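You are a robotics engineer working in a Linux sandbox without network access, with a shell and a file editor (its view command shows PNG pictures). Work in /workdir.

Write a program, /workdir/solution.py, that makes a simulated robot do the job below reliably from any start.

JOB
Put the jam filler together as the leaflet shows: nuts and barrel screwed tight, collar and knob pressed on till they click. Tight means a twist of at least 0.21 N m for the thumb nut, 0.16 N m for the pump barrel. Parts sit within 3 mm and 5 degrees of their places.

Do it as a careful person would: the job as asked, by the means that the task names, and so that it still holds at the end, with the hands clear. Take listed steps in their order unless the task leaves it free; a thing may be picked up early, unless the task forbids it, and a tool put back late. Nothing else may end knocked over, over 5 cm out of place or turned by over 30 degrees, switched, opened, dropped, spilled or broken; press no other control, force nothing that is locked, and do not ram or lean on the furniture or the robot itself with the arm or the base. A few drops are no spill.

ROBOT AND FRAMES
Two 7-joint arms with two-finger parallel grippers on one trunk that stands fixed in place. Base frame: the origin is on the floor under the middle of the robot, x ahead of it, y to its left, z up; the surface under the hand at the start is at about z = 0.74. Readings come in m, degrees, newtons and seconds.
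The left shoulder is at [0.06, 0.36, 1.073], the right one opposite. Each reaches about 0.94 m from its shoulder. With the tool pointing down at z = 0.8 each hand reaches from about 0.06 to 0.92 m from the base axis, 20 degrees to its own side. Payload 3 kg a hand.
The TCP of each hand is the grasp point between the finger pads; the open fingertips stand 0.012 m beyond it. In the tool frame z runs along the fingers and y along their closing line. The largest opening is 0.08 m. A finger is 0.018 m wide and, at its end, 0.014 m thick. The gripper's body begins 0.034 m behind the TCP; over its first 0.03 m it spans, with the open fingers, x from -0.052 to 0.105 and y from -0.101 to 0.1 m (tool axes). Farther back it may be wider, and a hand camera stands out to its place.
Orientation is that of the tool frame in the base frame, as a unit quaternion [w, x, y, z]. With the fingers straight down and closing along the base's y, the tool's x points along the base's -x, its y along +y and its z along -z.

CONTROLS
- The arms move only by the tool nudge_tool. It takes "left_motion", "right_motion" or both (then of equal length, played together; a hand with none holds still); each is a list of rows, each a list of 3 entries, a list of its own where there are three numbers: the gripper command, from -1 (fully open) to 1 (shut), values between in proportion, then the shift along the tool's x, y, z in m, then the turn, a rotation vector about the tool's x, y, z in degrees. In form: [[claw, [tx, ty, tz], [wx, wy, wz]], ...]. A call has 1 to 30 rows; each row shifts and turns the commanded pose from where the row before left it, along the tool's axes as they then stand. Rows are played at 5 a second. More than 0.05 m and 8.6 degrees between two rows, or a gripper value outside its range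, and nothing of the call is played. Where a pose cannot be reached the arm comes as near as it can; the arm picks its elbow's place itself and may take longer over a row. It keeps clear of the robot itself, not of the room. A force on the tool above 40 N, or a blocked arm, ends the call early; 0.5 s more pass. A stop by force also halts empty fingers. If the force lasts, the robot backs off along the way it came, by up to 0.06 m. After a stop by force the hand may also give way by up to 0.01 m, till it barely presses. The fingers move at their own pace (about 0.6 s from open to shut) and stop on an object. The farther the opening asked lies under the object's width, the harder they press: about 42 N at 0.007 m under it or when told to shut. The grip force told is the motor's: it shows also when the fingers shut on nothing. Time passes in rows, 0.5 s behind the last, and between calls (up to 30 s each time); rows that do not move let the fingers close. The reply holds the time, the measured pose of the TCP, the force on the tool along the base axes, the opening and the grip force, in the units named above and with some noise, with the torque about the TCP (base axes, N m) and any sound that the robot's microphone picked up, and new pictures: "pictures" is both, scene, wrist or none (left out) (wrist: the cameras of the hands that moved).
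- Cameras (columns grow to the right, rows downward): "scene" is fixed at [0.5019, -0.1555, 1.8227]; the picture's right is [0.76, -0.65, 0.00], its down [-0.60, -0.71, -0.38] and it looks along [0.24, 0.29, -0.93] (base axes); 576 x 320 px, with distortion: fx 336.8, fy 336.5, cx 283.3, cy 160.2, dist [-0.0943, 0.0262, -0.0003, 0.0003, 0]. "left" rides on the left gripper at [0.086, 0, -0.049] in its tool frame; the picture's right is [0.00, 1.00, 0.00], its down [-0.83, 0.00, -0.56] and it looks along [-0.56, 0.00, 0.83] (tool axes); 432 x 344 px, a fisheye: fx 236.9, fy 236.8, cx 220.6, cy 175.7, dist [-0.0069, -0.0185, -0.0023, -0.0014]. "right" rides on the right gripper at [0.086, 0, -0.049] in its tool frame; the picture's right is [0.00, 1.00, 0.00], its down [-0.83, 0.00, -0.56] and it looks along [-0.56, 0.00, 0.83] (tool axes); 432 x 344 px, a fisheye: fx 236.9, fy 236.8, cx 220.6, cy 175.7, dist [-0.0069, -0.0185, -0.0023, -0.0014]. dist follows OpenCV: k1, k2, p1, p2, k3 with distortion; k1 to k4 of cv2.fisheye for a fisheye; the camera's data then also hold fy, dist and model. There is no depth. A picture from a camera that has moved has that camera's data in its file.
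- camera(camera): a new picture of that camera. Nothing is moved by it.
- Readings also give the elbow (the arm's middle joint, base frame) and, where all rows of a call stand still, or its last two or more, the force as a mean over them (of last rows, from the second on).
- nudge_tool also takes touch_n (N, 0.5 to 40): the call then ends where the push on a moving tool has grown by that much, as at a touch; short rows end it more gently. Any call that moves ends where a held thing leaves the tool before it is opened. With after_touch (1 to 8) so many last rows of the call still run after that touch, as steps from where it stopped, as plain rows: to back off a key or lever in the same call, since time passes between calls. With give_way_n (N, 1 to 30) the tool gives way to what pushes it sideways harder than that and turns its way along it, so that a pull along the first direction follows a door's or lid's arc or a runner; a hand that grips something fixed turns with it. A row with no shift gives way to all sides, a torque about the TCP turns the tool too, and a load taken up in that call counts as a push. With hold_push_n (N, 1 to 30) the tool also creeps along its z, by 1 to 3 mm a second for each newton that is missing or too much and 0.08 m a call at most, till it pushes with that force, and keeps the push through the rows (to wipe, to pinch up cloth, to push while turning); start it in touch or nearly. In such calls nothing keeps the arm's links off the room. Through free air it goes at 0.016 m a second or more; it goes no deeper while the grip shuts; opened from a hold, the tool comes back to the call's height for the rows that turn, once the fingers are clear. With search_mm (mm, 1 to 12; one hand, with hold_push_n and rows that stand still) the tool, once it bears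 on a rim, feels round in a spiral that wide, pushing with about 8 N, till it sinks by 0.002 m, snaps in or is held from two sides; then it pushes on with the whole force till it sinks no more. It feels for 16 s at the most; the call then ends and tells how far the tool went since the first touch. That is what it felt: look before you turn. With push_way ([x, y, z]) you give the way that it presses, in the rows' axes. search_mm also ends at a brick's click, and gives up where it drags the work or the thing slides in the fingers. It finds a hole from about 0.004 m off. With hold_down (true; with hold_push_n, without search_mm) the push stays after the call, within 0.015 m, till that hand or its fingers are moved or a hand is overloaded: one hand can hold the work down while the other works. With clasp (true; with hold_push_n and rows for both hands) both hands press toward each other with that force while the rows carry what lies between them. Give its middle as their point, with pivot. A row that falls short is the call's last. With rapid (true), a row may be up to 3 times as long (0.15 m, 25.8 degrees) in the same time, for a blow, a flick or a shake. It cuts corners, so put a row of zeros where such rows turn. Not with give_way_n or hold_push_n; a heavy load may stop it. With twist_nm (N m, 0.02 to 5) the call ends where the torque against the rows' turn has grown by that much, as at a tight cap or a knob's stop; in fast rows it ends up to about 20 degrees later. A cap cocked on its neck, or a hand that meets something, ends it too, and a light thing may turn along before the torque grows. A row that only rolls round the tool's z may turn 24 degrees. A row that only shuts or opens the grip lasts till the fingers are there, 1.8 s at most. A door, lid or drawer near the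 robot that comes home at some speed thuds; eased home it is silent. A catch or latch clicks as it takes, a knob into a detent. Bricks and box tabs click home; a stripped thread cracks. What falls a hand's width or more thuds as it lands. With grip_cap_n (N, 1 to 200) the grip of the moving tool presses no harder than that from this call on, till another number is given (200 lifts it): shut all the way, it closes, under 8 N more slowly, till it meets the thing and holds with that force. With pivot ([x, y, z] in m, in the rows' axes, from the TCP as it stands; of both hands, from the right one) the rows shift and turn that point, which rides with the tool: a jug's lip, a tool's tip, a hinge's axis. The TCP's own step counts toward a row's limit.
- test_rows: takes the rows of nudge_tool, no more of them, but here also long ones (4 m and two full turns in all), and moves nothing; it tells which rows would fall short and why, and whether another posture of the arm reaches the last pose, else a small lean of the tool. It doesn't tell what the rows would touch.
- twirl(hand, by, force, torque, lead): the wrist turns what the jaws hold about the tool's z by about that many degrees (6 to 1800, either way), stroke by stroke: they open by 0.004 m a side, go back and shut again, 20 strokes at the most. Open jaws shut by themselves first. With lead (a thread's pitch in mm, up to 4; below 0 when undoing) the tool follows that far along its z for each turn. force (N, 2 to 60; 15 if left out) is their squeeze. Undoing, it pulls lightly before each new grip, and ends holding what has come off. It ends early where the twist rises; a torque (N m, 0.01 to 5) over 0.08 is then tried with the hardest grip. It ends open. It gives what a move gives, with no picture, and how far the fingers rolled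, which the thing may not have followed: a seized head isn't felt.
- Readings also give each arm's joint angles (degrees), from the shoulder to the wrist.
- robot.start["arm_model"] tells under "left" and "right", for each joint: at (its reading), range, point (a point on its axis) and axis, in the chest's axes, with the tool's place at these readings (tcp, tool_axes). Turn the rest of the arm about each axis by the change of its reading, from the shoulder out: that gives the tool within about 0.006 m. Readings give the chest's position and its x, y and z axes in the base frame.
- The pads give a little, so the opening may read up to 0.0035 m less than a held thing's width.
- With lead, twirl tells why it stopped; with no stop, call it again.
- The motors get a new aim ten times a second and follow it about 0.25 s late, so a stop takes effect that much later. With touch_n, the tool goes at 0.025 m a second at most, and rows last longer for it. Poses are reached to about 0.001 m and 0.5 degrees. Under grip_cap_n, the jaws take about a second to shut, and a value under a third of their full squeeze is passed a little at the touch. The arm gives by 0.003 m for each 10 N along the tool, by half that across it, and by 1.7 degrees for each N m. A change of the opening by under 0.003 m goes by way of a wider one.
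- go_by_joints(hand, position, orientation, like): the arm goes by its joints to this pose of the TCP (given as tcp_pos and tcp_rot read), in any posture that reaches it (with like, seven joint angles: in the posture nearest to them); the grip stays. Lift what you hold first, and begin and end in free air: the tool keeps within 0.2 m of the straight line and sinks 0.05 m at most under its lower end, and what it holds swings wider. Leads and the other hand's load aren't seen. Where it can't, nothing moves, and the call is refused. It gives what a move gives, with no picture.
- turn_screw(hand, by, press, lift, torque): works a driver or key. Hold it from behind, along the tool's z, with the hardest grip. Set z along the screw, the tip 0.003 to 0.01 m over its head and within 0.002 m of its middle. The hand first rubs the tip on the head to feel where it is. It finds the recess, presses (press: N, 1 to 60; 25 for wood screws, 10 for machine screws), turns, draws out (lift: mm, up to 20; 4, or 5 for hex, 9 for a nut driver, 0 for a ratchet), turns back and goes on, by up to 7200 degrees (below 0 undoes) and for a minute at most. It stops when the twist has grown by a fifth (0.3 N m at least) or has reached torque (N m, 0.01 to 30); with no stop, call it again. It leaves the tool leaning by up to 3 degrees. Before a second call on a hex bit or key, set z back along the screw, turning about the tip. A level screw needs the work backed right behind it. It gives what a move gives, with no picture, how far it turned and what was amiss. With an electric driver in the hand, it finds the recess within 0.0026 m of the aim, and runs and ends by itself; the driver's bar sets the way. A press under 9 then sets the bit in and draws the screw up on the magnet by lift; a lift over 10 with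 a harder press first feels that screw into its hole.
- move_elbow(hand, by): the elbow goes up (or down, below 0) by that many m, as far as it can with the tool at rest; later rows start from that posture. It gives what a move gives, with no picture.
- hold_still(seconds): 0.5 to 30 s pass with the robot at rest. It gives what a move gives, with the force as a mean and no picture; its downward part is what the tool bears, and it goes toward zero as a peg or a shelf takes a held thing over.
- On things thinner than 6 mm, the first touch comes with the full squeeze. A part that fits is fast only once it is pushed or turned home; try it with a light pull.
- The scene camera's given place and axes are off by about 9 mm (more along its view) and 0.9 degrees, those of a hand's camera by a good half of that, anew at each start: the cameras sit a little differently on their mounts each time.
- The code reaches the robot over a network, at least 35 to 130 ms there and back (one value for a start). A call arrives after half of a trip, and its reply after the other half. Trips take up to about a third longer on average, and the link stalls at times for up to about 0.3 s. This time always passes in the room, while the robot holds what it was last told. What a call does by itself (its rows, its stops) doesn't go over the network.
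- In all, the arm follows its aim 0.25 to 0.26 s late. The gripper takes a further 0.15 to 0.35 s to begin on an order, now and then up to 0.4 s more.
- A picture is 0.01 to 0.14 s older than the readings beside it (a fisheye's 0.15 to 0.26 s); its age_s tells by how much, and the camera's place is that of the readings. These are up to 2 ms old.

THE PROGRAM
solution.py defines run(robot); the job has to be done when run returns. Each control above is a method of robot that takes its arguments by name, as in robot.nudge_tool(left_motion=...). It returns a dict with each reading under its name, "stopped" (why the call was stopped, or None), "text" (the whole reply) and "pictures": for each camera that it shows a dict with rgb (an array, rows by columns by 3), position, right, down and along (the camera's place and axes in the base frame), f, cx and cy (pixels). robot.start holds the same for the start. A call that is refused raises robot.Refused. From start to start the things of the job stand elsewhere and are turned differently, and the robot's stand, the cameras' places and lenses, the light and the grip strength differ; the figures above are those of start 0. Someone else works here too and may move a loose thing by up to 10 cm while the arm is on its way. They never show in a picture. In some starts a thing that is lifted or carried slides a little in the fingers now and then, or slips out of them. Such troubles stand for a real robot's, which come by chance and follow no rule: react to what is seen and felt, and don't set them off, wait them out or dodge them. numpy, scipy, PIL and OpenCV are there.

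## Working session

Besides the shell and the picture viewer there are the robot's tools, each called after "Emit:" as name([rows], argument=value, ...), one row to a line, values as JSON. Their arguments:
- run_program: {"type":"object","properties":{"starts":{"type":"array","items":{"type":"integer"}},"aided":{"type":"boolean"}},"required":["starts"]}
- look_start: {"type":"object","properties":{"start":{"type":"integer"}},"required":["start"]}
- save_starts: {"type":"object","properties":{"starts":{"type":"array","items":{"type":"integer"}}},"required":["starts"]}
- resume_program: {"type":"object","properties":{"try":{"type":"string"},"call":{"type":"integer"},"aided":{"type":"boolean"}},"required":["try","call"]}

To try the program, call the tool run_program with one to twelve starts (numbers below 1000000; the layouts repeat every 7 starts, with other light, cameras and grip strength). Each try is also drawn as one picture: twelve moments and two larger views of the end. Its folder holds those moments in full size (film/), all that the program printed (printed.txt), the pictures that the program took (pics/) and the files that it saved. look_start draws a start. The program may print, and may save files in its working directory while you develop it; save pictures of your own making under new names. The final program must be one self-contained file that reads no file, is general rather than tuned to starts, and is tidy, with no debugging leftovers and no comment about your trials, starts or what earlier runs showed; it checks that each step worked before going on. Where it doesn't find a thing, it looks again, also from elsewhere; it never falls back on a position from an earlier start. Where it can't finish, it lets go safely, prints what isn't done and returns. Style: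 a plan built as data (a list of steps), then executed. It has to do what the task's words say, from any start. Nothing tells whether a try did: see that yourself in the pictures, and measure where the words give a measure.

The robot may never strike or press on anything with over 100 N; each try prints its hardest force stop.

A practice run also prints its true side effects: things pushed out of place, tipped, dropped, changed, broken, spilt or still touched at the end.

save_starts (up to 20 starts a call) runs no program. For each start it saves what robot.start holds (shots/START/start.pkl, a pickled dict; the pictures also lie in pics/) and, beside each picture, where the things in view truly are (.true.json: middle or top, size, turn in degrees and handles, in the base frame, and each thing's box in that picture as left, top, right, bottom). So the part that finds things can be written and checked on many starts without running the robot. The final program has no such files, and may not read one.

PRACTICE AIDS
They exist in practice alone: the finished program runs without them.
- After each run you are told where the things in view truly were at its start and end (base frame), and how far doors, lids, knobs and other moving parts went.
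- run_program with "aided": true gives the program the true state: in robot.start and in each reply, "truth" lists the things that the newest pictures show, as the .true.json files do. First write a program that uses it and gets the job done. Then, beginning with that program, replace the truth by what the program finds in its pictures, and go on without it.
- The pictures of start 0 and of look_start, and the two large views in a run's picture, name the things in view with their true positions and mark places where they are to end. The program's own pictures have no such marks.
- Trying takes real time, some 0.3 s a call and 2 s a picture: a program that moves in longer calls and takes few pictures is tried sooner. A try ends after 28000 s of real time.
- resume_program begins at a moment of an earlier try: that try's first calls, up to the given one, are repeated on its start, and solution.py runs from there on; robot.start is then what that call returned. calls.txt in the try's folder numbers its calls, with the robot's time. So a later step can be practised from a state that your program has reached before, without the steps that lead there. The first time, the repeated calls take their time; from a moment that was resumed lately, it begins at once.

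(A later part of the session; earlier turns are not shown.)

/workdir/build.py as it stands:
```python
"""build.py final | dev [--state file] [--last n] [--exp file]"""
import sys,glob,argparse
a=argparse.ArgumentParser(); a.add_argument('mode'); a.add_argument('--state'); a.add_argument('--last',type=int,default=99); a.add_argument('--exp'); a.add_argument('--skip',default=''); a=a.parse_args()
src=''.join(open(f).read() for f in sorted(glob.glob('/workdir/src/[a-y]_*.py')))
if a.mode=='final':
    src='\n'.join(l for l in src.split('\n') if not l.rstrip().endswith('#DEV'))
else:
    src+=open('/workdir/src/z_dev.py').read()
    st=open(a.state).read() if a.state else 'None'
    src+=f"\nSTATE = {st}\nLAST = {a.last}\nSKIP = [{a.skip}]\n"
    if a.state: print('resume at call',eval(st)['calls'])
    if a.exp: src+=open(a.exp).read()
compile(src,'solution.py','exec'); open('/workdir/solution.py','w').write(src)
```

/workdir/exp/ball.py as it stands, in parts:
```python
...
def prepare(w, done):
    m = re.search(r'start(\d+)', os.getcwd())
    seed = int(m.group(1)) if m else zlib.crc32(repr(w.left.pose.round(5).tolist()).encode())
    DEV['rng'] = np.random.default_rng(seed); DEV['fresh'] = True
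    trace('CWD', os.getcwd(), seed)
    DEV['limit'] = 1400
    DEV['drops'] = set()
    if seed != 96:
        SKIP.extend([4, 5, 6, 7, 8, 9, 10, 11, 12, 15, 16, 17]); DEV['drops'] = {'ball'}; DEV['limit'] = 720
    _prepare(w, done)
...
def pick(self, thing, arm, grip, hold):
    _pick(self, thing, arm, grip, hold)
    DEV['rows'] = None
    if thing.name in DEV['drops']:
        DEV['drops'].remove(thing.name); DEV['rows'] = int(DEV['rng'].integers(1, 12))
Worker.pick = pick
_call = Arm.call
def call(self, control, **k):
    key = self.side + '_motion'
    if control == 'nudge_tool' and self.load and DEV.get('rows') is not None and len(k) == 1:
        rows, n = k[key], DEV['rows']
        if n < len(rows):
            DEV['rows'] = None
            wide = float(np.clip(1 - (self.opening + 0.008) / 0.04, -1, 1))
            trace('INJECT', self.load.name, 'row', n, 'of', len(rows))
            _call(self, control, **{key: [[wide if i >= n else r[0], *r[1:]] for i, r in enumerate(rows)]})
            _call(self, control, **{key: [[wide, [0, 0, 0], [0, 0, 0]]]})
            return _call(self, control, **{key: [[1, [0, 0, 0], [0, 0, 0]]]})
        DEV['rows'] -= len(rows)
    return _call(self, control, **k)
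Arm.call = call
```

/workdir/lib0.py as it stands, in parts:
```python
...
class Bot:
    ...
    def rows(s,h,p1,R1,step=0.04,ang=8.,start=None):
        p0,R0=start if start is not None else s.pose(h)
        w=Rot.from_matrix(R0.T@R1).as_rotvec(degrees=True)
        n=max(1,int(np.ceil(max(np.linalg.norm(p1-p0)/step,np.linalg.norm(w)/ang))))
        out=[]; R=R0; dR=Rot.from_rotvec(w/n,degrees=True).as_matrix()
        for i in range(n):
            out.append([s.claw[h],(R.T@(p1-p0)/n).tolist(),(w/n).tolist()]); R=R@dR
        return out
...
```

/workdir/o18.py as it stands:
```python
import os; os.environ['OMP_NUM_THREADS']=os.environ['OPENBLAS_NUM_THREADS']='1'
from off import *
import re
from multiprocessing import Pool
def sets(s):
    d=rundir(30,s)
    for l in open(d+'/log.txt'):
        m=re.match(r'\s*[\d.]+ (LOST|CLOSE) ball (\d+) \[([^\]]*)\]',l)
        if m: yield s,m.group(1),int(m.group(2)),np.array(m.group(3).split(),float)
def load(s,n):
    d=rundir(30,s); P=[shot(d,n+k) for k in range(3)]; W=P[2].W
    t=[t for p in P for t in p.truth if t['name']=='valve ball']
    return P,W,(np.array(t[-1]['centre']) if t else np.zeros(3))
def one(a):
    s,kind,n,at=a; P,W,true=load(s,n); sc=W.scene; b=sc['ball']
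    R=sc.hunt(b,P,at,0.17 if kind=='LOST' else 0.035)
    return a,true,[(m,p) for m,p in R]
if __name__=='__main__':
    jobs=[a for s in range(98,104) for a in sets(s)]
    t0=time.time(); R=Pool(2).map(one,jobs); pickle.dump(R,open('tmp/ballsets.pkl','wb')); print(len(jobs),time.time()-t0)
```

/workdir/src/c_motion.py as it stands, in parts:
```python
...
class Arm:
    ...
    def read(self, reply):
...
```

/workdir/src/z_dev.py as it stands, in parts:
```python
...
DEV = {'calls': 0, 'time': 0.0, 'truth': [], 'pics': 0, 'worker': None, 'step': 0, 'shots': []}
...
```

```bash
cd /workdir && time python3 o18.py && python3 - <<'E'
import pickle,numpy as np
R=pickle.load(open('tmp/ballsets.pkl','rb'))
for a,true,r in R:
    if not r: print(a,'empty'); continue
    m,p=r[0]
    c=p[:3,3]+[0,0,0.009]
    print(a[:3],a[3][:2].round(3),'true',true.round(3),'best',round(m,2),((c-true)*1e3).round(0))
E
```

```text
124 11.440482378005981
(98, 'LOST', 55) [0.693 0.212] true [ 0.745 -0.167  0.755] best 0.52 [-64. 379.   6.]
(98, 'CLOSE', 58) [ 0.754 -0.237] true [ 0.745 -0.167  0.755] best -0.2 [  43. -105.    0.]
(98, 'CLOSE', 61) [0.701 0.112] true [ 0.745 -0.167  0.755] best 0.38 [-10. 277.  65.]
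(98, 'CLOSE', 64) [0.651 0.237] true [ 0.745 -0.167  0.755] best 0.18 [-62. 422.  65.]
(98, 'LOST', 67) [0.642 0.14 ] true [ 0.745 -0.167  0.755] best 0.4 [-15. 273.  65.]
(98, 'CLOSE', 70) [0.649 0.083] true [ 0.745 -0.167  0.755] best 0.33 [-113.  282.   -6.]
(98, 'CLOSE', 73) [0.601 0.19 ] true [ 0.745 -0.167  0.755] best 0.36 [-131.  324.   -6.]
(98, 'CLOSE', 76) [ 0.605 -0.002] true [ 0.745 -0.167  0.755] best 0.04 [-120.  137.   -6.]
(98, 'LOST', 79) [0.832 0.14 ] true [ 0.745 -0.167  0.755] best 0.32 [255. 219.  -6.]
(98, 'CLOSE', 82) [0.791 0.105] true [ 0.745 -0.167  0.755] best 0.11 [ 29. 238.  -6.]
(98, 'CLOSE', 85) [0.753 0.137] true [ 0.745 -0.167  0.755] best 0.2 [ -6. 280.  65.]
(98, 'CLOSE', 88) [0.996 0.25 ] true [ 0.745 -0.167  0.755] best 0.09 [256. 424.  -6.]
(98, 'LOST', 91) [0.642 0.38 ] true [ 0.745 -0.167  0.755] best 0.37 [-153.  377.    0.]
(98, 'CLOSE', 94) [0.609 0.276] true [ 0.745 -0.167  0.755] best 0.08 [-170.  424.   -6.]
(98, 'CLOSE', 97) [0.701 0.265] true [ 0.745 -0.167  0.755] best 0.16 [-36. 444.   6.]
(98, 'CLOSE', 100) [0.593 0.502] true [ 0.745 -0.167  0.755] best 0.23 [-165.  687.    0.]
(98, 'LOST', 103) [0.832 0.38 ] true [ 0.745 -0.167  0.755] best 0.44 [-67. 433.  65.]
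(98, 'CLOSE', 106) [0.729 0.224] true [ 0.745 -0.167  0.755] best 0.14 [-51. 423.   6.]
(98, 'CLOSE', 109) [0.724 0.27 ] true [ 0.745 -0.167  0.755] best 0.14 [-35. 454.  -6.]
(98, 'CLOSE', 112) [1.008 0.406] true [ 0.745 -0.167  0.755] best -0.18 [228. 608.  -6.]
(99, 'LOST', 65) [0.691 0.217] true [0.7   0.033 0.749] best 0.53 [-9. 14.  6.]
(99, 'CLOSE', 68) [0.701 0.104] true [0.7   0.033 0.749] best 0.12 [ 17. 102.  12.]
(99, 'CLOSE', 71) [0.667 0.207] true [0.7   0.033 0.749] best 0.12 [-36. 187.  12.]
(99, 'CLOSE', 74) [ 0.745 -0.201] true [0.7   0.033 0.749] best -0.2 [  53. -220.    6.]
(99, 'LOST', 77) [0.638 0.14 ] true [0.7   0.033 0.749] best 0.59 [-4.  3.  0.]
(99, 'CLOSE', 80) [0.697 0.094] true [0.7   0.033 0.749] best 0.17 [-3. 25. 12.]
(100, 'LOST', 44) [0.686 0.209] true [ 0.735 -0.048  0.755] best 0.55 [-61. 259.   6.]
(100, 'CLOSE', 47) [ 0.764 -0.2  ] true [ 0.735 -0.048  0.755] best -0.19 [  -6. -126.    0.]
(100, 'CLOSE', 50) [0.704 0.102] true [ 0.735 -0.048  0.755] best 0.19 [ -6. 156.  65.]
(100, 'LOST', 53) [0.64 0.14] true [ 0.735 -0.048  0.755] best 0.42 [-11. 152.  65.]
(100, 'CLOSE', 56) [0.607 0.154] true [ 0.735 -0.048  0.755] best 0.36 [-129.  202.   -6.]
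(100, 'CLOSE', 59) [0.601 0.06 ] true [ 0.735 -0.048  0.755] best -0.0 [-147.  101.   -6.]
(100, 'CLOSE', 62) [0.74  0.076] true [ 0.735 -0.048  0.755] best 0.24 [  6. 112.   6.]
(100, 'LOST', 65) [0.83 0.14] true [ 0.735 -0.048  0.755] best 0.36 [ 17. 114.   6.]
(100, 'CLOSE', 68) [0.744 0.133] true [ 0.735 -0.048  0.755] best 0.13 [ -6. 156.  65.]
(100, 'CLOSE', 71) [0.99  0.249] true [ 0.735 -0.048  0.755] best 0.07 [262. 311.  -6.]
(100, 'CLOSE', 74) [0.783 0.1  ] true [ 0.735 -0.048  0.755] best 0.15 [ 23. 131.   6.]
(100, 'LOST', 77) [0.64 0.38] true [ 0.735 -0.048  0.755] best 0.38 [-121.  472.    0.]
(100, 'CLOSE', 80) [0.746 0.365] true [ 0.735 -0.048  0.755] best 0.04 [  7. 410.  -6.]
(100, 'CLOSE', 83) [0.686 0.264] true [ 0.735 -0.048  0.755] best 0.21 [-35. 284.   6.]
(100, 'CLOSE', 86) [0.606 0.275] true [ 0.735 -0.048  0.755] best 0.12 [-93. 292.  65.]
(100, 'LOST', 89) [0.83 0.38] true [ 0.735 -0.048  0.755] best 0.31 [-65. 310.  65.]
(100, 'CLOSE', 92) [0.698 0.303] true [ 0.735 -0.048  0.755] best 0.14 [-28. 316.   0.]
(100, 'CLOSE', 95) [0.99  0.368] true [ 0.735 -0.048  0.755] best 0.17 [264. 428.  -6.]
(100, 'CLOSE', 98) [0.996 0.296] true [ 0.735 -0.048  0.755] best 0.03 [261. 326.  -6.]
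(100, 'LOST', 101) [ 0.64 -0.08] true [ 0.735 -0.048  0.755] best 0.87 [-1.  2.  0.]
(100, 'CLOSE', 104) [ 0.734 -0.048] true [ 0.735 -0.048  0.755] best 0.98 [-2.  0.  0.]
(100, 'LOST', 108) [ 0.687 -0.034] true [ 0.719 -0.042  0.749] best 0.84 [-2.  2.  0.]
(100, 'CLOSE', 111) [ 0.719 -0.046] true [ 0.719 -0.042  0.749] best 0.89 [-2. -1.  0.]
(100, 'CLOSE', 114) [0.71  0.114] true [ 0.719 -0.042  0.749] best 0.26 [ -9. 138.  71.]
(101, 'LOST', 45) [0.695 0.231] true [ 0.741 -0.104  0.755] best 0.45 [  0. 201.   6.]
(101, 'CLOSE', 48) [ 0.745 -0.167] true [ 0.741 -0.104  0.755] best -0.16 [-31. -53.   0.]
(101, 'LOST', 51) [0.638 0.14 ] true [ 0.741 -0.104  0.755] best 0.44 [-129.  284.   -6.]
(101, 'CLOSE', 54) [0.72  0.111] true [ 0.741 -0.104  0.755] best 0.23 [ -9. 224.  65.]
(101, 'CLOSE', 57) [0.645 0.106] true [ 0.741 -0.104  0.755] best 0.38 [-109.  239.   -6.]
(101, 'CLOSE', 60) [0.808 0.28 ] true [ 0.741 -0.104  0.755] best 0.11 [ 72. 399.  -6.]
(101, 'LOST', 63) [0.638 0.38 ] true [ 0.741 -0.104  0.755] best 0.45 [-147.  330.    0.]
(101, 'CLOSE', 66) [0.603 0.288] true [ 0.741 -0.104  0.755] best 0.08 [-161.  362.    0.]
(101, 'CLOSE', 69) [0.691 0.286] true [ 0.741 -0.104  0.755] best 0.17 [-31. 400.   6.]
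(101, 'LOST', 72) [0.828 0.14 ] true [ 0.741 -0.104  0.755] best 0.45 [235. 194.  -6.]
(101, 'CLOSE', 75) [1.002 0.296] true [ 0.741 -0.104  0.755] best 0.23 [246. 410.  -6.]
(101, 'CLOSE', 78) [0.712 0.252] true [ 0.741 -0.104  0.755] best 0.17 [-39. 372.   6.]
(101, 'CLOSE', 81) [0.792 0.122] true [ 0.741 -0.104  0.755] best 0.14 [ 38. 261.   0.]
(101, 'LOST', 84) [0.828 0.38 ] true [ 0.741 -0.104  0.755] best 0.34 [257. 600.  -6.]
(101, 'CLOSE', 87) [0.993 0.422] true [ 0.741 -0.104  0.755] best 0.27 [252. 504.  -6.]
(101, 'CLOSE', 90) [0.723 0.546] true [ 0.741 -0.104  0.755] best 0.11 [-32. 660.  -6.]
(101, 'CLOSE', 93) [0.707 0.322] true [ 0.741 -0.104  0.755] best 0.24 [-29. 391.   6.]
(101, 'LOST', 96) [ 0.638 -0.08 ] true [ 0.741 -0.104  0.755] best 0.81 [-1.  2.  0.]
(101, 'CLOSE', 99) [ 0.74  -0.103] true [ 0.741 -0.104  0.755] best 1.06 [-2.  1.  0.]
(101, 'CLOSE', 102) [ 0.624 -0.122] true [ 0.741 -0.104  0.755] best 0.0 [-141.   -9.   -6.]
(101, 'CLOSE', 105) [ 0.605 -0.022] true [ 0.741 -0.104  0.755] best -0.01 [-131.   94.   -6.]
(101, 'LOST', 108) [ 0.828 -0.08 ] true [ 0.741 -0.104  0.755] best 1.09 [-1. -0.  0.]
(101, 'CLOSE', 111) [ 0.732 -0.092] true [ 0.741 -0.104  0.755] best 1.06 [-1.  1.  0.]
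(101, 'CLOSE', 114) [ 0.732 -0.005] true [ 0.741 -0.104  0.755] best -0.0 [-28. 102.   0.]
(101, 'LOST', 117) [0.638 0.62 ] true [ 0.741 -0.104  0.755] best 0.43 [-71. 580.   6.]
(101, 'CLOSE', 120) [0.738 0.785] true [ 0.741 -0.104  0.755] best -0.02 [ 19. 923.  -6.]
(102, 'LOST', 40) [0.689 0.214] true [ 0.767 -0.172  0.755] best 0.37 [-16. 496.   6.]
(102, 'CLOSE', 43) [0.656 0.183] true [ 0.767 -0.172  0.755] best 0.15 [-76. 337.  65.]
(102, 'LOST', 46) [0.642 0.14 ] true [ 0.767 -0.172  0.755] best 0.45 [-155.  304.   -6.]
(102, 'CLOSE', 49) [0.604 0.17 ] true [ 0.767 -0.172  0.755] best 0.41 [-162.  334.   -6.]
(102, 'CLOSE', 52) [0.659 0.186] true [ 0.767 -0.172  0.755] best 0.2 [-77. 337.  65.]
(102, 'CLOSE', 55) [0.611 0.29 ] true [ 0.767 -0.172  0.755] best 0.13 [-190.  443.   -6.]
(102, 'LOST', 58) [0.832 0.14 ] true [ 0.767 -0.172  0.755] best 0.44 [165. 390.  -6.]
(102, 'CLOSE', 61) [0.962 0.197] true [0. 0. 0.] best 0.32 [931. 217. 749.]
(102, 'CLOSE', 64) [ 0.777 -0.241] true [ 0.767 -0.172  0.755] best -0.2 [ 22. -56.   0.]
(102, 'CLOSE', 67) [ 0.8  -0.03] true [ 0.767 -0.172  0.755] best -0.09 [ 45. 138.  -6.]
(102, 'LOST', 70) [0.642 0.38 ] true [ 0.767 -0.172  0.755] best 0.43 [-147.  638.    0.]
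(102, 'CLOSE', 73) [0.593 0.209] true [ 0.767 -0.172  0.755] best 0.39 [-167.  347.   -6.]
(102, 'CLOSE', 76) [0.739 0.352] true [ 0.767 -0.172  0.755] best 0.11 [-10. 515.   6.]
(102, 'CLOSE', 79) [0.588 0.285] true [ 0.767 -0.172  0.755] best 0.07 [-190.  442.    0.]
(102, 'LOST', 82) [0.832 0.38 ] true [ 0.767 -0.172  0.755] best 0.43 [169. 386.  -6.]
(102, 'CLOSE', 85) [0.934 0.347] true [ 0.767 -0.172  0.755] best 0.12 [170. 510.  -6.]
(102, 'CLOSE', 88) [0.924 0.467] true [ 0.767 -0.172  0.755] best 0.1 [166. 642.  -6.]
(102, 'LOST', 91) [ 0.642 -0.08 ] true [ 0.767 -0.172  0.755] best 0.74 [-1.  0.  0.]
(102, 'CLOSE', 94) [ 0.773 -0.241] true [ 0.767 -0.172  0.755] best -0.13 [-29. -84.   0.]
(102, 'CLOSE', 97) [ 0.767 -0.169] true [ 0.767 -0.172  0.755] best 1.02 [-2. -0.  0.]
(102, 'LOST', 100) [ 0.832 -0.08 ] true [ 0.767 -0.172  0.755] best 1.0 [-1.  0.  0.]
(102, 'CLOSE', 103) [ 0.768 -0.17 ] true [ 0.767 -0.172  0.755] best 1.01 [-2.  0.  0.]
(102, 'CLOSE', 106) [ 0.666 -0.128] true [ 0.767 -0.172  0.755] best 0.04 [-134.   39.    0.]
(102, 'CLOSE', 109) [ 0.9   -0.067] true [ 0.767 -0.172  0.755] best 0.1 [146.  74.   0.]
(102, 'LOST', 112) [0.642 0.62 ] true [ 0.767 -0.172  0.755] best 0.31 [-97. 644.   6.]
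(103, 'LOST', 55) [0.687 0.209] true [ 0.739 -0.05   0.749] best 0.47 [  8. 379.  12.]
(103, 'CLOSE', 58) [0.692 0.106] true [ 0.739 -0.05   0.749] best 0.3 [-12. 167.  71.]
(103, 'LOST', 61) [0.64 0.14] true [ 0.739 -0.05   0.749] best 0.39 [-11. 158.  71.]
(103, 'CLOSE', 64) [0.71  0.092] true [ 0.739 -0.05   0.749] best 0.36 [-11. 150.  71.]
(103, 'LOST', 67) [0.83 0.14] true [ 0.739 -0.05   0.749] best 0.31 [-71. 274.  71.]
(103, 'CLOSE', 70) [1.001 0.3  ] true [ 0.739 -0.05   0.749] best 0.27 [260. 334.   0.]
(103, 'CLOSE', 73) [1.002 0.242] true [ 0.739 -0.05   0.749] best 0.23 [260. 264.   0.]
(103, 'CLOSE', 76) [ 0.917 -0.028] true [ 0.739 -0.05   0.749] best 0.11 [188.  12.   6.]
(103, 'LOST', 79) [0.64 0.38] true [ 0.739 -0.05   0.749] best 0.47 [-129.  466.    6.]
(103, 'CLOSE', 82) [0.656 0.269] true [ 0.739 -0.05   0.749] best 0.28 [-80. 307.  71.]
(103, 'CLOSE', 85) [0.61  0.275] true [ 0.739 -0.05   0.749] best 0.25 [-99. 292.  71.]
(103, 'CLOSE', 88) [0.607 0.416] true [ 0.739 -0.05   0.749] best 0.29 [-132.  458.    6.]
(103, 'LOST', 91) [0.83 0.38] true [ 0.739 -0.05   0.749] best 0.43 [-69. 310.  71.]
(103, 'CLOSE', 94) [0.997 0.422] true [ 0.739 -0.05   0.749] best 0.18 [260. 485.   0.]
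(103, 'CLOSE', 97) [0.695 0.303] true [ 0.739 -0.05   0.749] best 0.15 [-33. 318.   6.]
(103, 'CLOSE', 100) [1.005 0.466] true [ 0.739 -0.05   0.749] best 0.26 [257. 531.   0.]
(103, 'LOST', 103) [ 0.64 -0.08] true [ 0.739 -0.05   0.749] best 0.78 [-3.  0.  0.]
(103, 'CLOSE', 106) [ 0.74 -0.05] true [ 0.739 -0.05   0.749] best 0.85 [-2. -1.  0.]
(103, 'CLOSE', 109) [ 0.779 -0.029] true [ 0.739 -0.05   0.749] best 0.52 [5. 1. 0.]
(103, 'CLOSE', 112) [ 0.614 -0.108] true [ 0.739 -0.05   0.749] best 0.08 [-129.  -64.    0.]
(103, 'LOST', 115) [ 0.83 -0.08] true [ 0.739 -0.05   0.749] best 0.72 [-1.  0.  0.]
(103, 'CLOSE', 118) [ 0.748 -0.074] true [ 0.739 -0.05   0.749] best 0.79 [-2. -1.  0.]
(103, 'LOST', 121) [0.64 0.62] true [ 0.739 -0.05   0.749] best 0.32 [-53. 502.   0.]
real	0m12.079s
user	0m18.934s
sys	0m0.520s
```

```bash
cd /workdir && cat src/c_motion.py && cat lg
```

```text
# ---------------------------------------------------------------- arms

def split(pose, near):
    """A tool's axes as a yaw (the one nearest to a given yaw) and a lean off the vertical."""
    lean = swing(-UP, pose[:3, 2])
    upright = turn(lean).T @ pose[:3, :3] @ FINGERS_DOWN
    return wrap(bearing(upright[:, 0]), near), lean


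def apart(pose, other):
    return length(pose[:3, 3] - other[:3, 3])


class Arm:
    """One arm: its latest readings, its reach and the ways to move it."""

    LONGEST, WRIST_BEHIND, WRIST_ASIDE, FOREARM_RADIUS = 0.719, 0.207, 0.088, 0.048
    CAMERA_PLACE, CAMERA_SIGHT = np.array([0.086, 0, -0.049]), unit(np.array([-0.56, 0, 0.83]))

    def __init__(self, robot, side):
        self.robot, self.side = robot, side
        self.outward = 1 if side == "left" else -1
        self.shoulder = np.add(robot.start["chest position"], robot.start["arm_model"][side]["point"][0])
        self.rest = frame(self.shoulder + (0.33, 0.1 * self.outward, -0.03), FINGERS_DOWN)
        self.posture = list(robot.start[f"{side}_joint angles"])
        self.mount = np.eye(4)
        self.load = None
        self.claw = -1.0
        self.heard = []
        self.read(robot.start)

    def read(self, reply):
        w, x, y, z = reply[f"{self.side}_tcp_rot"]
        self.pose = frame(reply[f"{self.side}_tcp_pos"], Rotation.from_quat([x, y, z, w]).as_matrix())
        self.joints = reply[f"{self.side}_joint angles"]
        self.yaw = split(self.pose, self.facing(self.pose[:3, 3]) + self.outward * self.joints[-1])[0]
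        self.opening = reply[f"{self.side}_grip_width"]
        self.stopped = reply["stopped"]
        self.heard += re.findall(r"\w+", " ".join(re.findall(r"heard: (.*)", reply["text"])))

    @property
    def fingers(self):
        return fingers(round(max(self.opening, 0) / MM))

    @property
    def holding(self):
        return self.load is not None and self.opening > MM

    @property
    def contorted(self):
        """Whether the upper arm has swung far back or round, into a posture that leaves the shoulder little travel."""
        return self.joints[1] < -65 or abs(self.joints[0]) > 110

    def facing(self, point):
        return bearing(point - self.shoulder)

    def yaw_for(self, pose):
        """A pose's yaw as the wrist would have to wind to it."""
        return split(pose, self.facing(pose[:3, 3]) - 45 * self.outward)[0]

    def winding(self, pose):
        return self.outward * (self.yaw_for(pose) - self.facing(pose[:3, 3]))

    def wrist(self, pose):
        """Where the forearm ends when the tool is at a pose."""
        along = pose[:3, 2]
        behind = pose[:3, 3] - self.WRIST_BEHIND * along
        aside = self.shoulder - behind - ((self.shoulder - behind) @ along) * along
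        return behind + self.WRIST_ASIDE / length(aside) * aside

    def slack(self, pose):
        """How much of the arm's length is to spare at a pose."""
        return self.LONGEST - length(self.wrist(pose) - self.shoulder)

    def forearm_room(self, pose, cloud):
        """How near the forearm would come to a cloud if the arm were stretched."""
        wrist = self.wrist(pose)
        back, near = unit(self.shoulder - wrist), cloud[cloud[:, 2] > wrist[2] - 0.08] - wrist
        off = near - np.outer(np.maximum(near @ back, 0), back)
        return float(np.linalg.norm(off, axis=1).min(initial=0.1)) - self.FOREARM_RADIUS

    def within_reach(self, pose, spare=2 * MM):
        """The pose, drawn towards the shoulder if it is too far out."""
        for _ in range(4):
            pose = shifted(pose, heading(self.facing(pose[:3, 3])) * min(0.0, self.slack(pose) - spare))
        return pose

    def vantage(self, target, distance, winding=0.0, lean=0.0):
        """A pose whose camera looks at a point, with the fingers raised outwards by lean."""
        facing = self.facing(target)
        axes = turn(-lean * heading(facing + 90)) @ tool_axes(facing + self.outward * winding)
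        place = target - axes @ (distance * self.CAMERA_SIGHT + self.CAMERA_PLACE)
        return self.within_reach(frame(place, axes), 0.01)

    def line(self, start, end, step=0.04):
        """Poses from start to end that are at most one row apart."""
        yaw, lean = split(start, self.yaw)
        to_yaw, to_lean = split(end, yaw)
        if abs(to_yaw - yaw) > 15:
            to_yaw = self.yaw_for(end)
        count = int(max(apart(start, end) / step, (abs(to_yaw - yaw) + length(to_lean - lean)) / 8)) + 1
        return [frame(start[:3, 3] + share * (end - start)[:3, 3],
                      turn(lean + share * (to_lean - lean)) @ tool_axes(yaw + share * (to_yaw - yaw)))
                for share in np.arange(1, count + 1) / count]

    def call(self, control, **arguments):
        self.read(getattr(self.robot, control)(**arguments))

    def play(self, poses, **options):
        """Takes the tool through these poses; it ends early where a call is stopped."""
        steps = [inverse(before) @ after for before, after in zip([self.pose] + poses, poses)]
        rows = [[self.claw, step[:3, 3].tolist(), turn_of(step).tolist()] for step in steps]
        for played in range(0, len(rows), 30):
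            self.call("nudge_tool", **{f"{self.side}_motion": rows[played:played + 30]}, **options)
            if self.stopped:
                break

    def follow(self, poses, **options):
        """Plays poses through free air and checks that the tool arrived."""
        self.play(poses, **options)
        if not self.stopped and apart(self.pose, poses[-1]) > 0.005:
            nearest = int(np.argmin([apart(self.pose, pose) for pose in poses]))
            self.play(self.line(self.pose, poses[nearest], 0.01) + poses[nearest + 1:], **options)
        if self.stopped or apart(self.pose, poses[-1]) > 0.012:
            raise Setback(f"the {self.side} hand did not arrive ({self.stopped or 'out of reach'})")

    def move(self, pose, step=0.04, **options):
        self.follow(self.line(self.pose, pose, step), **options)

    def straighten(self):
        """Takes up the first posture again, if it can be reached, with the tool ending where it is."""
        x, y, z, w = Rotation.from_matrix(self.pose[:3, :3]).as_quat().tolist()
        with suppress(self.robot.Refused):
            self.call("go_by_joints", hand=self.side, position=self.pose[:3, 3].tolist(),
                      orientation=[w, x, y, z], like=self.posture)

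    def settle(self, pose, tolerance=0.5 * MM, tries=5):
        """Corrects what the joints' friction leaves of a move."""
        for attempt in range(tries):
            error = inverse(self.pose) @ pose
            shift, lean = error[:3, 3], turn_of(error)
            if length(shift) < tolerance and length(lean) < 0.7:
                break
            share = 0.7 if attempt else 1.0
            self.move(self.pose @ frame(share * shift, turn(share * lean * min(1, length(lean)))), 0.01)

    def feel(self, pose, force, step=1.5 * MM):
        """Moves slowly towards a pose and tells whether a touch ended the move."""
        self.play(self.line(self.pose, pose, step), touch_n=force)
        return bool(self.stopped)

    def roll(self, angle, rows, **options):
        """Turns the tool about its own axis, clockwise as seen from the wrist."""
        motion = [[self.claw, [0, 0, 0], [0, 0, angle / rows]]] * rows
        self.call("nudge_tool", **{f"{self.side}_motion": motion}, **options)

    def push(self, way, force, rows=5, **options):
        """Presses along a direction with a steady force."""
        self.roll(0, rows, hold_push_n=force, push_way=(way @ self.pose[:3, :3]).tolist(), **options)

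    def grip(self, opening):
        """Sets the fingers; at 0 they shut with all their force."""
        self.claw = float(np.clip(1 - opening / 0.04, -1, 1))
        self.play([self.pose])

    def pause(self, seconds=0.5):
        self.call("hold_still", seconds=seconds)

    def look(self):
        self.pause()
        return Picture(self.robot.camera(camera=self.side)["pictures"][self.side], self)
#!/bin/bash
# lg run start [from-regex] : brief log ; V=1 for all calls, G=regex to keep
f=$(ls -d /workdir/runs/$(printf %03d $((10#$1)))_start$2)/log.txt
if [ -n "$3" ]; then cmd="sed -n /$3/,\$p"; else cmd=cat; fi
if [ -n "$V" ]; then $cmd $f | grep -v ' found '; else $cmd $f | grep -v ' found \|MARK\|confirm.*q 0.[89]\|confirm.*q 1.0' | awk '!/ #[0-9]+ / || /stopped|sound|click|twirl|search|hold_push|thud|hold_still|twist/'; fi | sed "s/stopped in row \([0-9]*\) ([a-z]* hand): the force on the tool changed by as much as was asked.*/TOUCH\1/; s/ lean \[0\. 0\.\]//; s/'push_way[^]]*\], //; s/, 'push_way[^]]*\]//; s/hold_push_n/hp/; s/the [a-z]* tool went since the first touch/went/; s/stopped in row [0-9]* ([a-z]* hand): it sank and bears again, or is held from two sides/SANK/; s/; the commanded pose is now[^;.]*//; s/the twist at the wrist rose to the torque asked for/TWIST/; s/, array([^)]*))/)/; s/\(\.[0-9][0-9]\)[0-9][0-9][0-9][0-9]*/\1/g; s/'//g; s/  */ /g" | grep -E "${G:-.}" | cut -c1-${W:-220}
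```

```bash
cd /workdir && python3 - <<'E'
s=open('exp/ball.py').read()
s=s.replace("DEV['limit'] = 720","DEV['limit'] = 1000")
s=s.replace("int(DEV['rng'].integers(1, 12))","int(DEV['rng'].integers(1, 26))")
s=s.replace("""            _call(self, control, **{key: [[wide if i >= n else r[0], *r[1:]] for i, r in enumerate(rows)]})
""","""            if n: _call(self, control, **{key: rows[:n]})
""")
s=s.replace("""            return _call(self, control, **{key: [[1, [0, 0, 0], [0, 0, 0]]]})
""","""            _call(self, control, **{key: [[1, [0, 0, 0], [0, 0, 0]]]})
            self.stopped = 'injected slip'
            return
""")
open('exp/ball.py','w').write(s)
E
tail -22 exp/ball.py; python3 build.py dev --exp exp/ball.py
```

```text
    _pick(self, thing, arm, grip, hold)
    DEV['rows'] = None
    if thing.name in DEV['drops']:
        DEV['drops'].remove(thing.name); DEV['rows'] = int(DEV['rng'].integers(1, 26))
Worker.pick = pick
_call = Arm.call
def call(self, control, **k):
    key = self.side + '_motion'
    if control == 'nudge_tool' and self.load and DEV.get('rows') is not None and len(k) == 1:
        rows, n = k[key], DEV['rows']
        if n < len(rows):
            DEV['rows'] = None
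            wide = float(np.clip(1 - (self.opening + 0.008) / 0.04, -1, 1))
            trace('INJECT', self.load.name, 'row', n, 'of', len(rows))
            if n: _call(self, control, **{key: rows[:n]})
            _call(self, control, **{key: [[wide, [0, 0, 0], [0, 0, 0]]]})
            _call(self, control, **{key: [[1, [0, 0, 0], [0, 0, 0]]]})
            self.stopped = 'injected slip'
            return
        DEV['rows'] -= len(rows)
    return _call(self, control, **k)
Arm.call = call
```

Emit:
run_program(starts=[98,99,100,101,102,103], aided=true)

```text
start 98: the program ran to its end; ended at 510 s after 328 calls; force stops 0; side effects: none; picture: runs/031_start98/film.png
truly, at the start (base frame, m): filler base middle [0.794, 0.173, 0.784], turned -75.0 degrees; pump block middle [0.916, 0.46, 0.756], turned -106.0 degrees; jam nozzle middle [0.758, -0.077, 0.762], turned -89.0 degrees; jam nozzle middle [0.759, -0.147, 0.762], turned -89.0 degrees; valve cage middle [0.774, 0.525, 0.758], turned -105.0 degrees; valve ball middle [0.754, -0.237, 0.759], turned -89.0 degrees; jam hopper middle [0.849, -0.23, 0.796], turned -89.0 degrees; hopper lid middle [0.679, 0.439, 0.757], turned -79.0 degrees; piston middle [0.861, -0.07, 0.802], turned -89.0 degrees; thumb nut middle [0.647, 0.26, 0.747], turned -58.0 degrees; thumb nut middle [0.741, 0.343, 0.747], turned -86.0 degrees; pump barrel middle [0.862, -0.135, 0.783], turned -89.0 degrees; barrel collar middle [0.611, 0.09, 0.748], turned -74.0 degrees; pump knob middle [0.658, -0.091, 0.755], turned -86.0 degrees
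truly, at the end (base frame, m): filler base middle [0.685, 0.169, 0.784], turned -66.0 degrees; pump block middle [0.698, 0.176, 0.796], turned -66.0 degrees; jam nozzle middle [0.758, -0.077, 0.762], turned -89.0 degrees; jam nozzle middle [0.759, -0.147, 0.762], turned -89.0 degrees; valve cage middle [0.692, 0.212, 0.812], turned -120.0 degrees; valve ball middle [0.692, 0.212, 0.823], turned -24.0 degrees; jam hopper middle [0.849, -0.23, 0.796], turned -89.0 degrees; hopper lid middle [0.628, 0.55, 0.757], turned -71.0 degrees; piston middle [0.861, -0.07, 0.802], turned -89.0 degrees; thumb nut middle [0.612, 0.34, 0.747], turned -52.0 degrees; thumb nut middle [0.741, 0.343, 0.747], turned -86.0 degrees; pump barrel middle [0.862, -0.135, 0.783], turned -89.0 degrees; barrel collar middle [0.603, -0.03, 0.748], turned -81.0 degrees; pump knob middle [0.658, -0.091, 0.755], turned -86.0 degrees
block onto the studs: the block is not where it was
valve ball into the cage: the right hand did not arrive (injected slip)
the jam filler is put together
step 14 time 509.5 pics 76 real 564

start 99: the program ran to its end; ended at 596 s after 373 calls; force stops 0; side effects: none; picture: runs/031_start99/film.png
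truly, at the start (base frame, m): filler base middle [0.757, 0.166, 0.784], turned -62.0 degrees; pump block middle [0.87, 0.479, 0.756], turned -108.0 degrees; jam nozzle middle [0.747, -0.043, 0.762], turned -87.0 degrees; jam nozzle middle [0.75, -0.113, 0.762], turned -87.0 degrees; valve cage middle [0.775, 0.49, 0.758], turned -79.0 degrees; valve ball middle [0.747, -0.203, 0.759], turned -87.0 degrees; jam hopper middle [0.842, -0.194, 0.796], turned -87.0 degrees; hopper lid middle [0.672, 0.452, 0.757], turned -77.0 degrees; piston middle [0.85, -0.033, 0.802], turned -87.0 degrees; thumb nut middle [0.7, 0.338, 0.747], turned -94.0 degrees; thumb nut middle [0.877, 0.343, 0.747], turned -88.0 degrees; pump barrel middle [0.853, -0.098, 0.783], turned -87.0 degrees; barrel collar middle [0.586, 0.006, 0.748], turned -89.0 degrees; pump knob middle [0.64, -0.087, 0.755], turned -95.0 degrees; draining board middle [0.799, -0.126, 0.752], turned -87.0 degrees
truly, at the end (base frame, m): filler base middle [0.674, 0.173, 0.784], turned -73.0 degrees; pump block middle [0.689, 0.177, 0.796], turned -73.0 degrees; jam nozzle middle [0.747, -0.043, 0.762], turned -88.0 degrees; jam nozzle middle [0.75, -0.113, 0.762], turned -88.0 degrees; valve cage middle [0.687, 0.214, 0.812], turned -107.0 degrees; valve ball middle [0.687, 0.214, 0.823], turned -46.0 degrees; jam hopper middle [0.842, -0.194, 0.796], turned -87.0 degrees; hopper lid middle [0.672, 0.452, 0.757], turned -77.0 degrees; piston middle [0.85, -0.033, 0.802], turned -87.0 degrees; thumb nut middle [0.729, 0.362, 0.747], turned -107.0 degrees; thumb nut middle [0.877, 0.343, 0.747], turned -88.0 degrees; pump barrel middle [0.853, -0.098, 0.783], turned -87.0 degrees; barrel collar middle [0.586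, 0.006, 0.748], turned -89.0 degrees; pump knob middle [0.64, -0.087, 0.755], turned -95.0 degrees
valve ball into the cage: the right hand did not arrive (injected slip)
the jam filler is put together
step 14 time 596.1 pics 94 real 633

start 100: the program ran to its end; ended at 367 s after 235 calls; force stops 0; side effects: none; picture: runs/031_start100/film.png
truly, at the start (base frame, m): filler base middle [0.812, 0.155, 0.784], turned -109.0 degrees; pump block middle [0.844, 0.427, 0.756], turned -86.0 degrees; jam nozzle middle [0.778, -0.04, 0.762], turned -91.0 degrees; jam nozzle middle [0.776, -0.11, 0.762], turned -91.0 degrees; valve cage middle [0.765, 0.549, 0.758], turned -114.0 degrees; valve ball middle [0.767, -0.199, 0.759], turned -91.0 degrees; jam hopper middle [0.862, -0.196, 0.796], turned -91.0 degrees; hopper lid middle [0.662, 0.45, 0.757], turned -80.0 degrees; piston middle [0.881, -0.037, 0.802], turned -91.0 degrees; thumb nut middle [0.658, 0.296, 0.747], turned -105.0 degrees; thumb nut middle [0.761, 0.354, 0.747], turned -88.0 degrees; pump barrel middle [0.879, -0.102, 0.783], turned -91.0 degrees; barrel collar middle [0.604, 0.034, 0.748], turned -82.0 degrees; pump knob middle [0.671, -0.103, 0.755], turned -75.0 degrees; draining board middle [0.824, -0.126, 0.752], turned -91.0 degrees
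truly, at the end (base frame, m): filler base middle [0.677, 0.165, 0.784], turned -65.0 degrees; pump block middle [0.691, 0.172, 0.796], turned -65.0 degrees; jam nozzle middle [0.778, -0.039, 0.762], turned -91.0 degrees; jam nozzle middle [0.776, -0.109, 0.762], turned -91.0 degrees; valve cage middle [0.684, 0.208, 0.812], turned -145.0 degrees; valve ball middle [0.684, 0.208, 0.823], turned -104.0 degrees; jam hopper middle [0.862, -0.197, 0.796], turned -91.0 degrees; hopper lid middle [0.662, 0.45, 0.757], turned -80.0 degrees; piston middle [0.881, -0.037, 0.802], turned -91.0 degrees; thumb nut middle [0.61, 0.339, 0.747], turned -108.0 degrees; thumb nut middle [0.761, 0.354, 0.747], turned -88.0 degrees; pump barrel middle [0.879, -0.102, 0.783], turned -91.0 degrees; barrel collar middle [0.604, 0.034, 0.748], turned -81.0 degrees; pump knob middle [0.671, -0.103, 0.755], turned -75.0 degrees
valve ball into the cage: the right hand did not arrive (injected slip)
the jam filler is put together
step 14 time 367.1 pics 54 real 368

start 101: the program ran to its end; ended at 363 s after 247 calls; force stops 0; side effects: none; picture: runs/031_start101/film.png
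truly, at the start (base frame, m): filler base middle [0.787, 0.187, 0.784], turned -109.0 degrees; pump block middle [0.915, 0.453, 0.756], turned -98.0 degrees; jam nozzle middle [0.758, -0.008, 0.762], turned -91.0 degrees; jam nozzle middle [0.757, -0.078, 0.762], turned -91.0 degrees; valve cage middle [0.799, 0.534, 0.758], turned -86.0 degrees; valve ball middle [0.748, -0.168, 0.759], turned -91.0 degrees; jam hopper middle [0.843, -0.164, 0.796], turned -91.0 degrees; hopper lid middle [0.665, 0.46, 0.757], turned -116.0 degrees; piston middle [0.861, -0.005, 0.802], turned -91.0 degrees; thumb nut middle [0.823, 0.393, 0.747], turned -109.0 degrees; thumb nut middle [0.827, 0.455, 0.747], turned -76.0 degrees; pump barrel middle [0.86, -0.07, 0.783], turned -91.0 degrees; barrel collar middle [0.588, -0.003, 0.748], turned -99.0 degrees; pump knob middle [0.619, -0.108, 0.755], turned -101.0 degrees
truly, at the end (base frame, m): filler base middle [0.687, 0.185, 0.784], turned -68.0 degrees; pump block middle [0.702, 0.191, 0.796], turned -68.0 degrees; jam nozzle middle [0.758, -0.008, 0.762], turned -92.0 degrees; jam nozzle middle [0.757, -0.078, 0.762], turned -91.0 degrees; valve cage middle [0.697, 0.228, 0.812], turned -103.0 degrees; valve ball middle [0.697, 0.228, 0.823], turned -74.0 degrees; jam hopper middle [0.843, -0.164, 0.796], turned -91.0 degrees; hopper lid middle [0.665, 0.46, 0.757], turned -116.0 degrees; piston middle [0.861, -0.004, 0.802], turned -91.0 degrees; thumb nut middle [0.791, 0.29, 0.747], turned -122.0 degrees; thumb nut middle [0.72, 0.561, 0.747], turned -36.0 degrees; pump barrel middle [0.86, -0.069, 0.783], turned -91.0 degrees; barrel collar middle [0.587, -0.003, 0.748], turned -99.0 degrees; pump knob middle [0.619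, -0.108, 0.755], turned -101.0 degrees
valve ball into the cage: the right hand did not arrive (injected slip)
the jam filler is put together
step 14 time 362.8 pics 55 real 372

start 102: the program ran to its end; ended at 737 s after 432 calls; force stops 0; side effects: none; picture: runs/031_start102/film.png
truly, at the start (base frame, m): filler base middle [0.77, 0.162, 0.784], turned -68.0 degrees; pump block middle [0.844, 0.432, 0.756], turned -96.0 degrees; jam nozzle middle [0.78, -0.081, 0.762], turned -87.0 degrees; jam nozzle middle [0.783, -0.151, 0.762], turned -87.0 degrees; valve cage middle [0.766, 0.481, 0.758], turned -81.0 degrees; valve ball middle [0.78, -0.241, 0.759], turned -87.0 degrees; jam hopper middle [0.875, -0.232, 0.796], turned -87.0 degrees; hopper lid middle [0.672, 0.455, 0.757], turned -98.0 degrees; piston middle [0.882, -0.071, 0.802], turned -87.0 degrees; thumb nut middle [0.752, 0.335, 0.747], turned -84.0 degrees; thumb nut middle [0.642, 0.338, 0.747], turned -87.0 degrees; pump barrel middle [0.885, -0.136, 0.783], turned -87.0 degrees; barrel collar middle [0.658, -0.038, 0.748], turned -110.0 degrees; pump knob middle [0.648, -0.114, 0.755], turned -119.0 degrees; draining board middle [0.832, -0.164, 0.752], turned -87.0 degrees
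truly, at the end (base frame, m): filler base middle [0.676, 0.176, 0.784], turned -74.0 degrees; pump block middle [0.691, 0.181, 0.796], turned -74.0 degrees; jam nozzle middle [0.779, -0.081, 0.762], turned -86.0 degrees; jam nozzle middle [0.783, -0.151, 0.762], turned -87.0 degrees; valve cage middle [0.69, 0.218, 0.812], turned -94.0 degrees; valve ball middle [0.69, 0.218, 0.823], turned 40.0 degrees; jam hopper middle [0.875, -0.232, 0.796], turned -87.0 degrees; hopper lid middle [0.672, 0.455, 0.757], turned -98.0 degrees; piston middle [0.882, -0.071, 0.802], turned -87.0 degrees; thumb nut middle [0.752, 0.335, 0.747], turned -84.0 degrees; thumb nut middle [0.642, 0.338, 0.747], turned -87.0 degrees; pump barrel middle [0.885, -0.136, 0.783], turned -87.0 degrees; barrel collar middle [0.658, -0.038, 0.748], turned -110.0 degrees; pump knob middle [0.648, -0.114, 0.755], turned -119.0 degrees
valve cage into the blue ring: the cage is not where it was
valve ball into the cage: the right hand did not arrive (injected slip)
the jam filler is put together
step 14 time 736.9 pics 111 real 784

start 103: the program ran to its end; ended at 414 s after 278 calls; force stops 0; side effects: none; picture: runs/031_start103/film.png
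truly, at the start (base frame, m): filler base middle [0.832, 0.165, 0.784], turned -93.0 degrees; pump block middle [0.916, 0.458, 0.756], turned -89.0 degrees; jam nozzle middle [0.824, -0.04, 0.762], turned -112.0 degrees; jam nozzle middle [0.798, -0.104, 0.762], turned -112.0 degrees; valve cage middle [0.647, 0.508, 0.758], turned -123.0 degrees; valve ball middle [0.757, -0.185, 0.759], turned -112.0 degrees; jam hopper middle [0.847, -0.216, 0.796], turned -112.0 degrees; hopper lid middle [0.663, 0.402, 0.757], turned -98.0 degrees; piston middle [0.921, -0.074, 0.802], turned -112.0 degrees; thumb nut middle [0.691, 0.272, 0.747], turned -70.0 degrees; thumb nut middle [0.804, 0.485, 0.747], turned -97.0 degrees; pump barrel middle [0.897, -0.134, 0.783], turned -112.0 degrees; barrel collar middle [0.648, 0.027, 0.748], turned -77.0 degrees; pump knob middle [0.625, -0.101, 0.755], turned -114.0 degrees; draining board middle [0.836, -0.136, 0.752], turned -112.0 degrees
truly, at the end (base frame, m): filler base middle [0.681, 0.169, 0.784], turned -66.0 degrees; pump block middle [0.696, 0.176, 0.796], turned -65.0 degrees; jam nozzle middle [0.824, -0.039, 0.762], turned -112.0 degrees; jam nozzle middle [0.798, -0.104, 0.762], turned -112.0 degrees; valve cage middle [0.689, 0.212, 0.812], turned -160.0 degrees; valve ball middle [0.689, 0.212, 0.823], turned -59.0 degrees; jam hopper middle [0.847, -0.216, 0.796], turned -112.0 degrees; hopper lid middle [0.663, 0.402, 0.757], turned -98.0 degrees; piston middle [0.921, -0.074, 0.802], turned -112.0 degrees; thumb nut middle [0.748, 0.341, 0.747], turned -67.0 degrees; thumb nut middle [0.728, 0.5, 0.747], turned -79.0 degrees; pump barrel middle [0.897, -0.134, 0.783], turned -112.0 degrees; barrel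 collar middle [0.678, -0.03, 0.748], turned -77.0 degrees; pump knob middle [0.625, -0.101, 0.755], turned -114.0 degrees
valve ball into the cage: the right hand did not arrive (injected slip)
the jam filler is put together
step 14 time 414.0 pics 65 real 440
```

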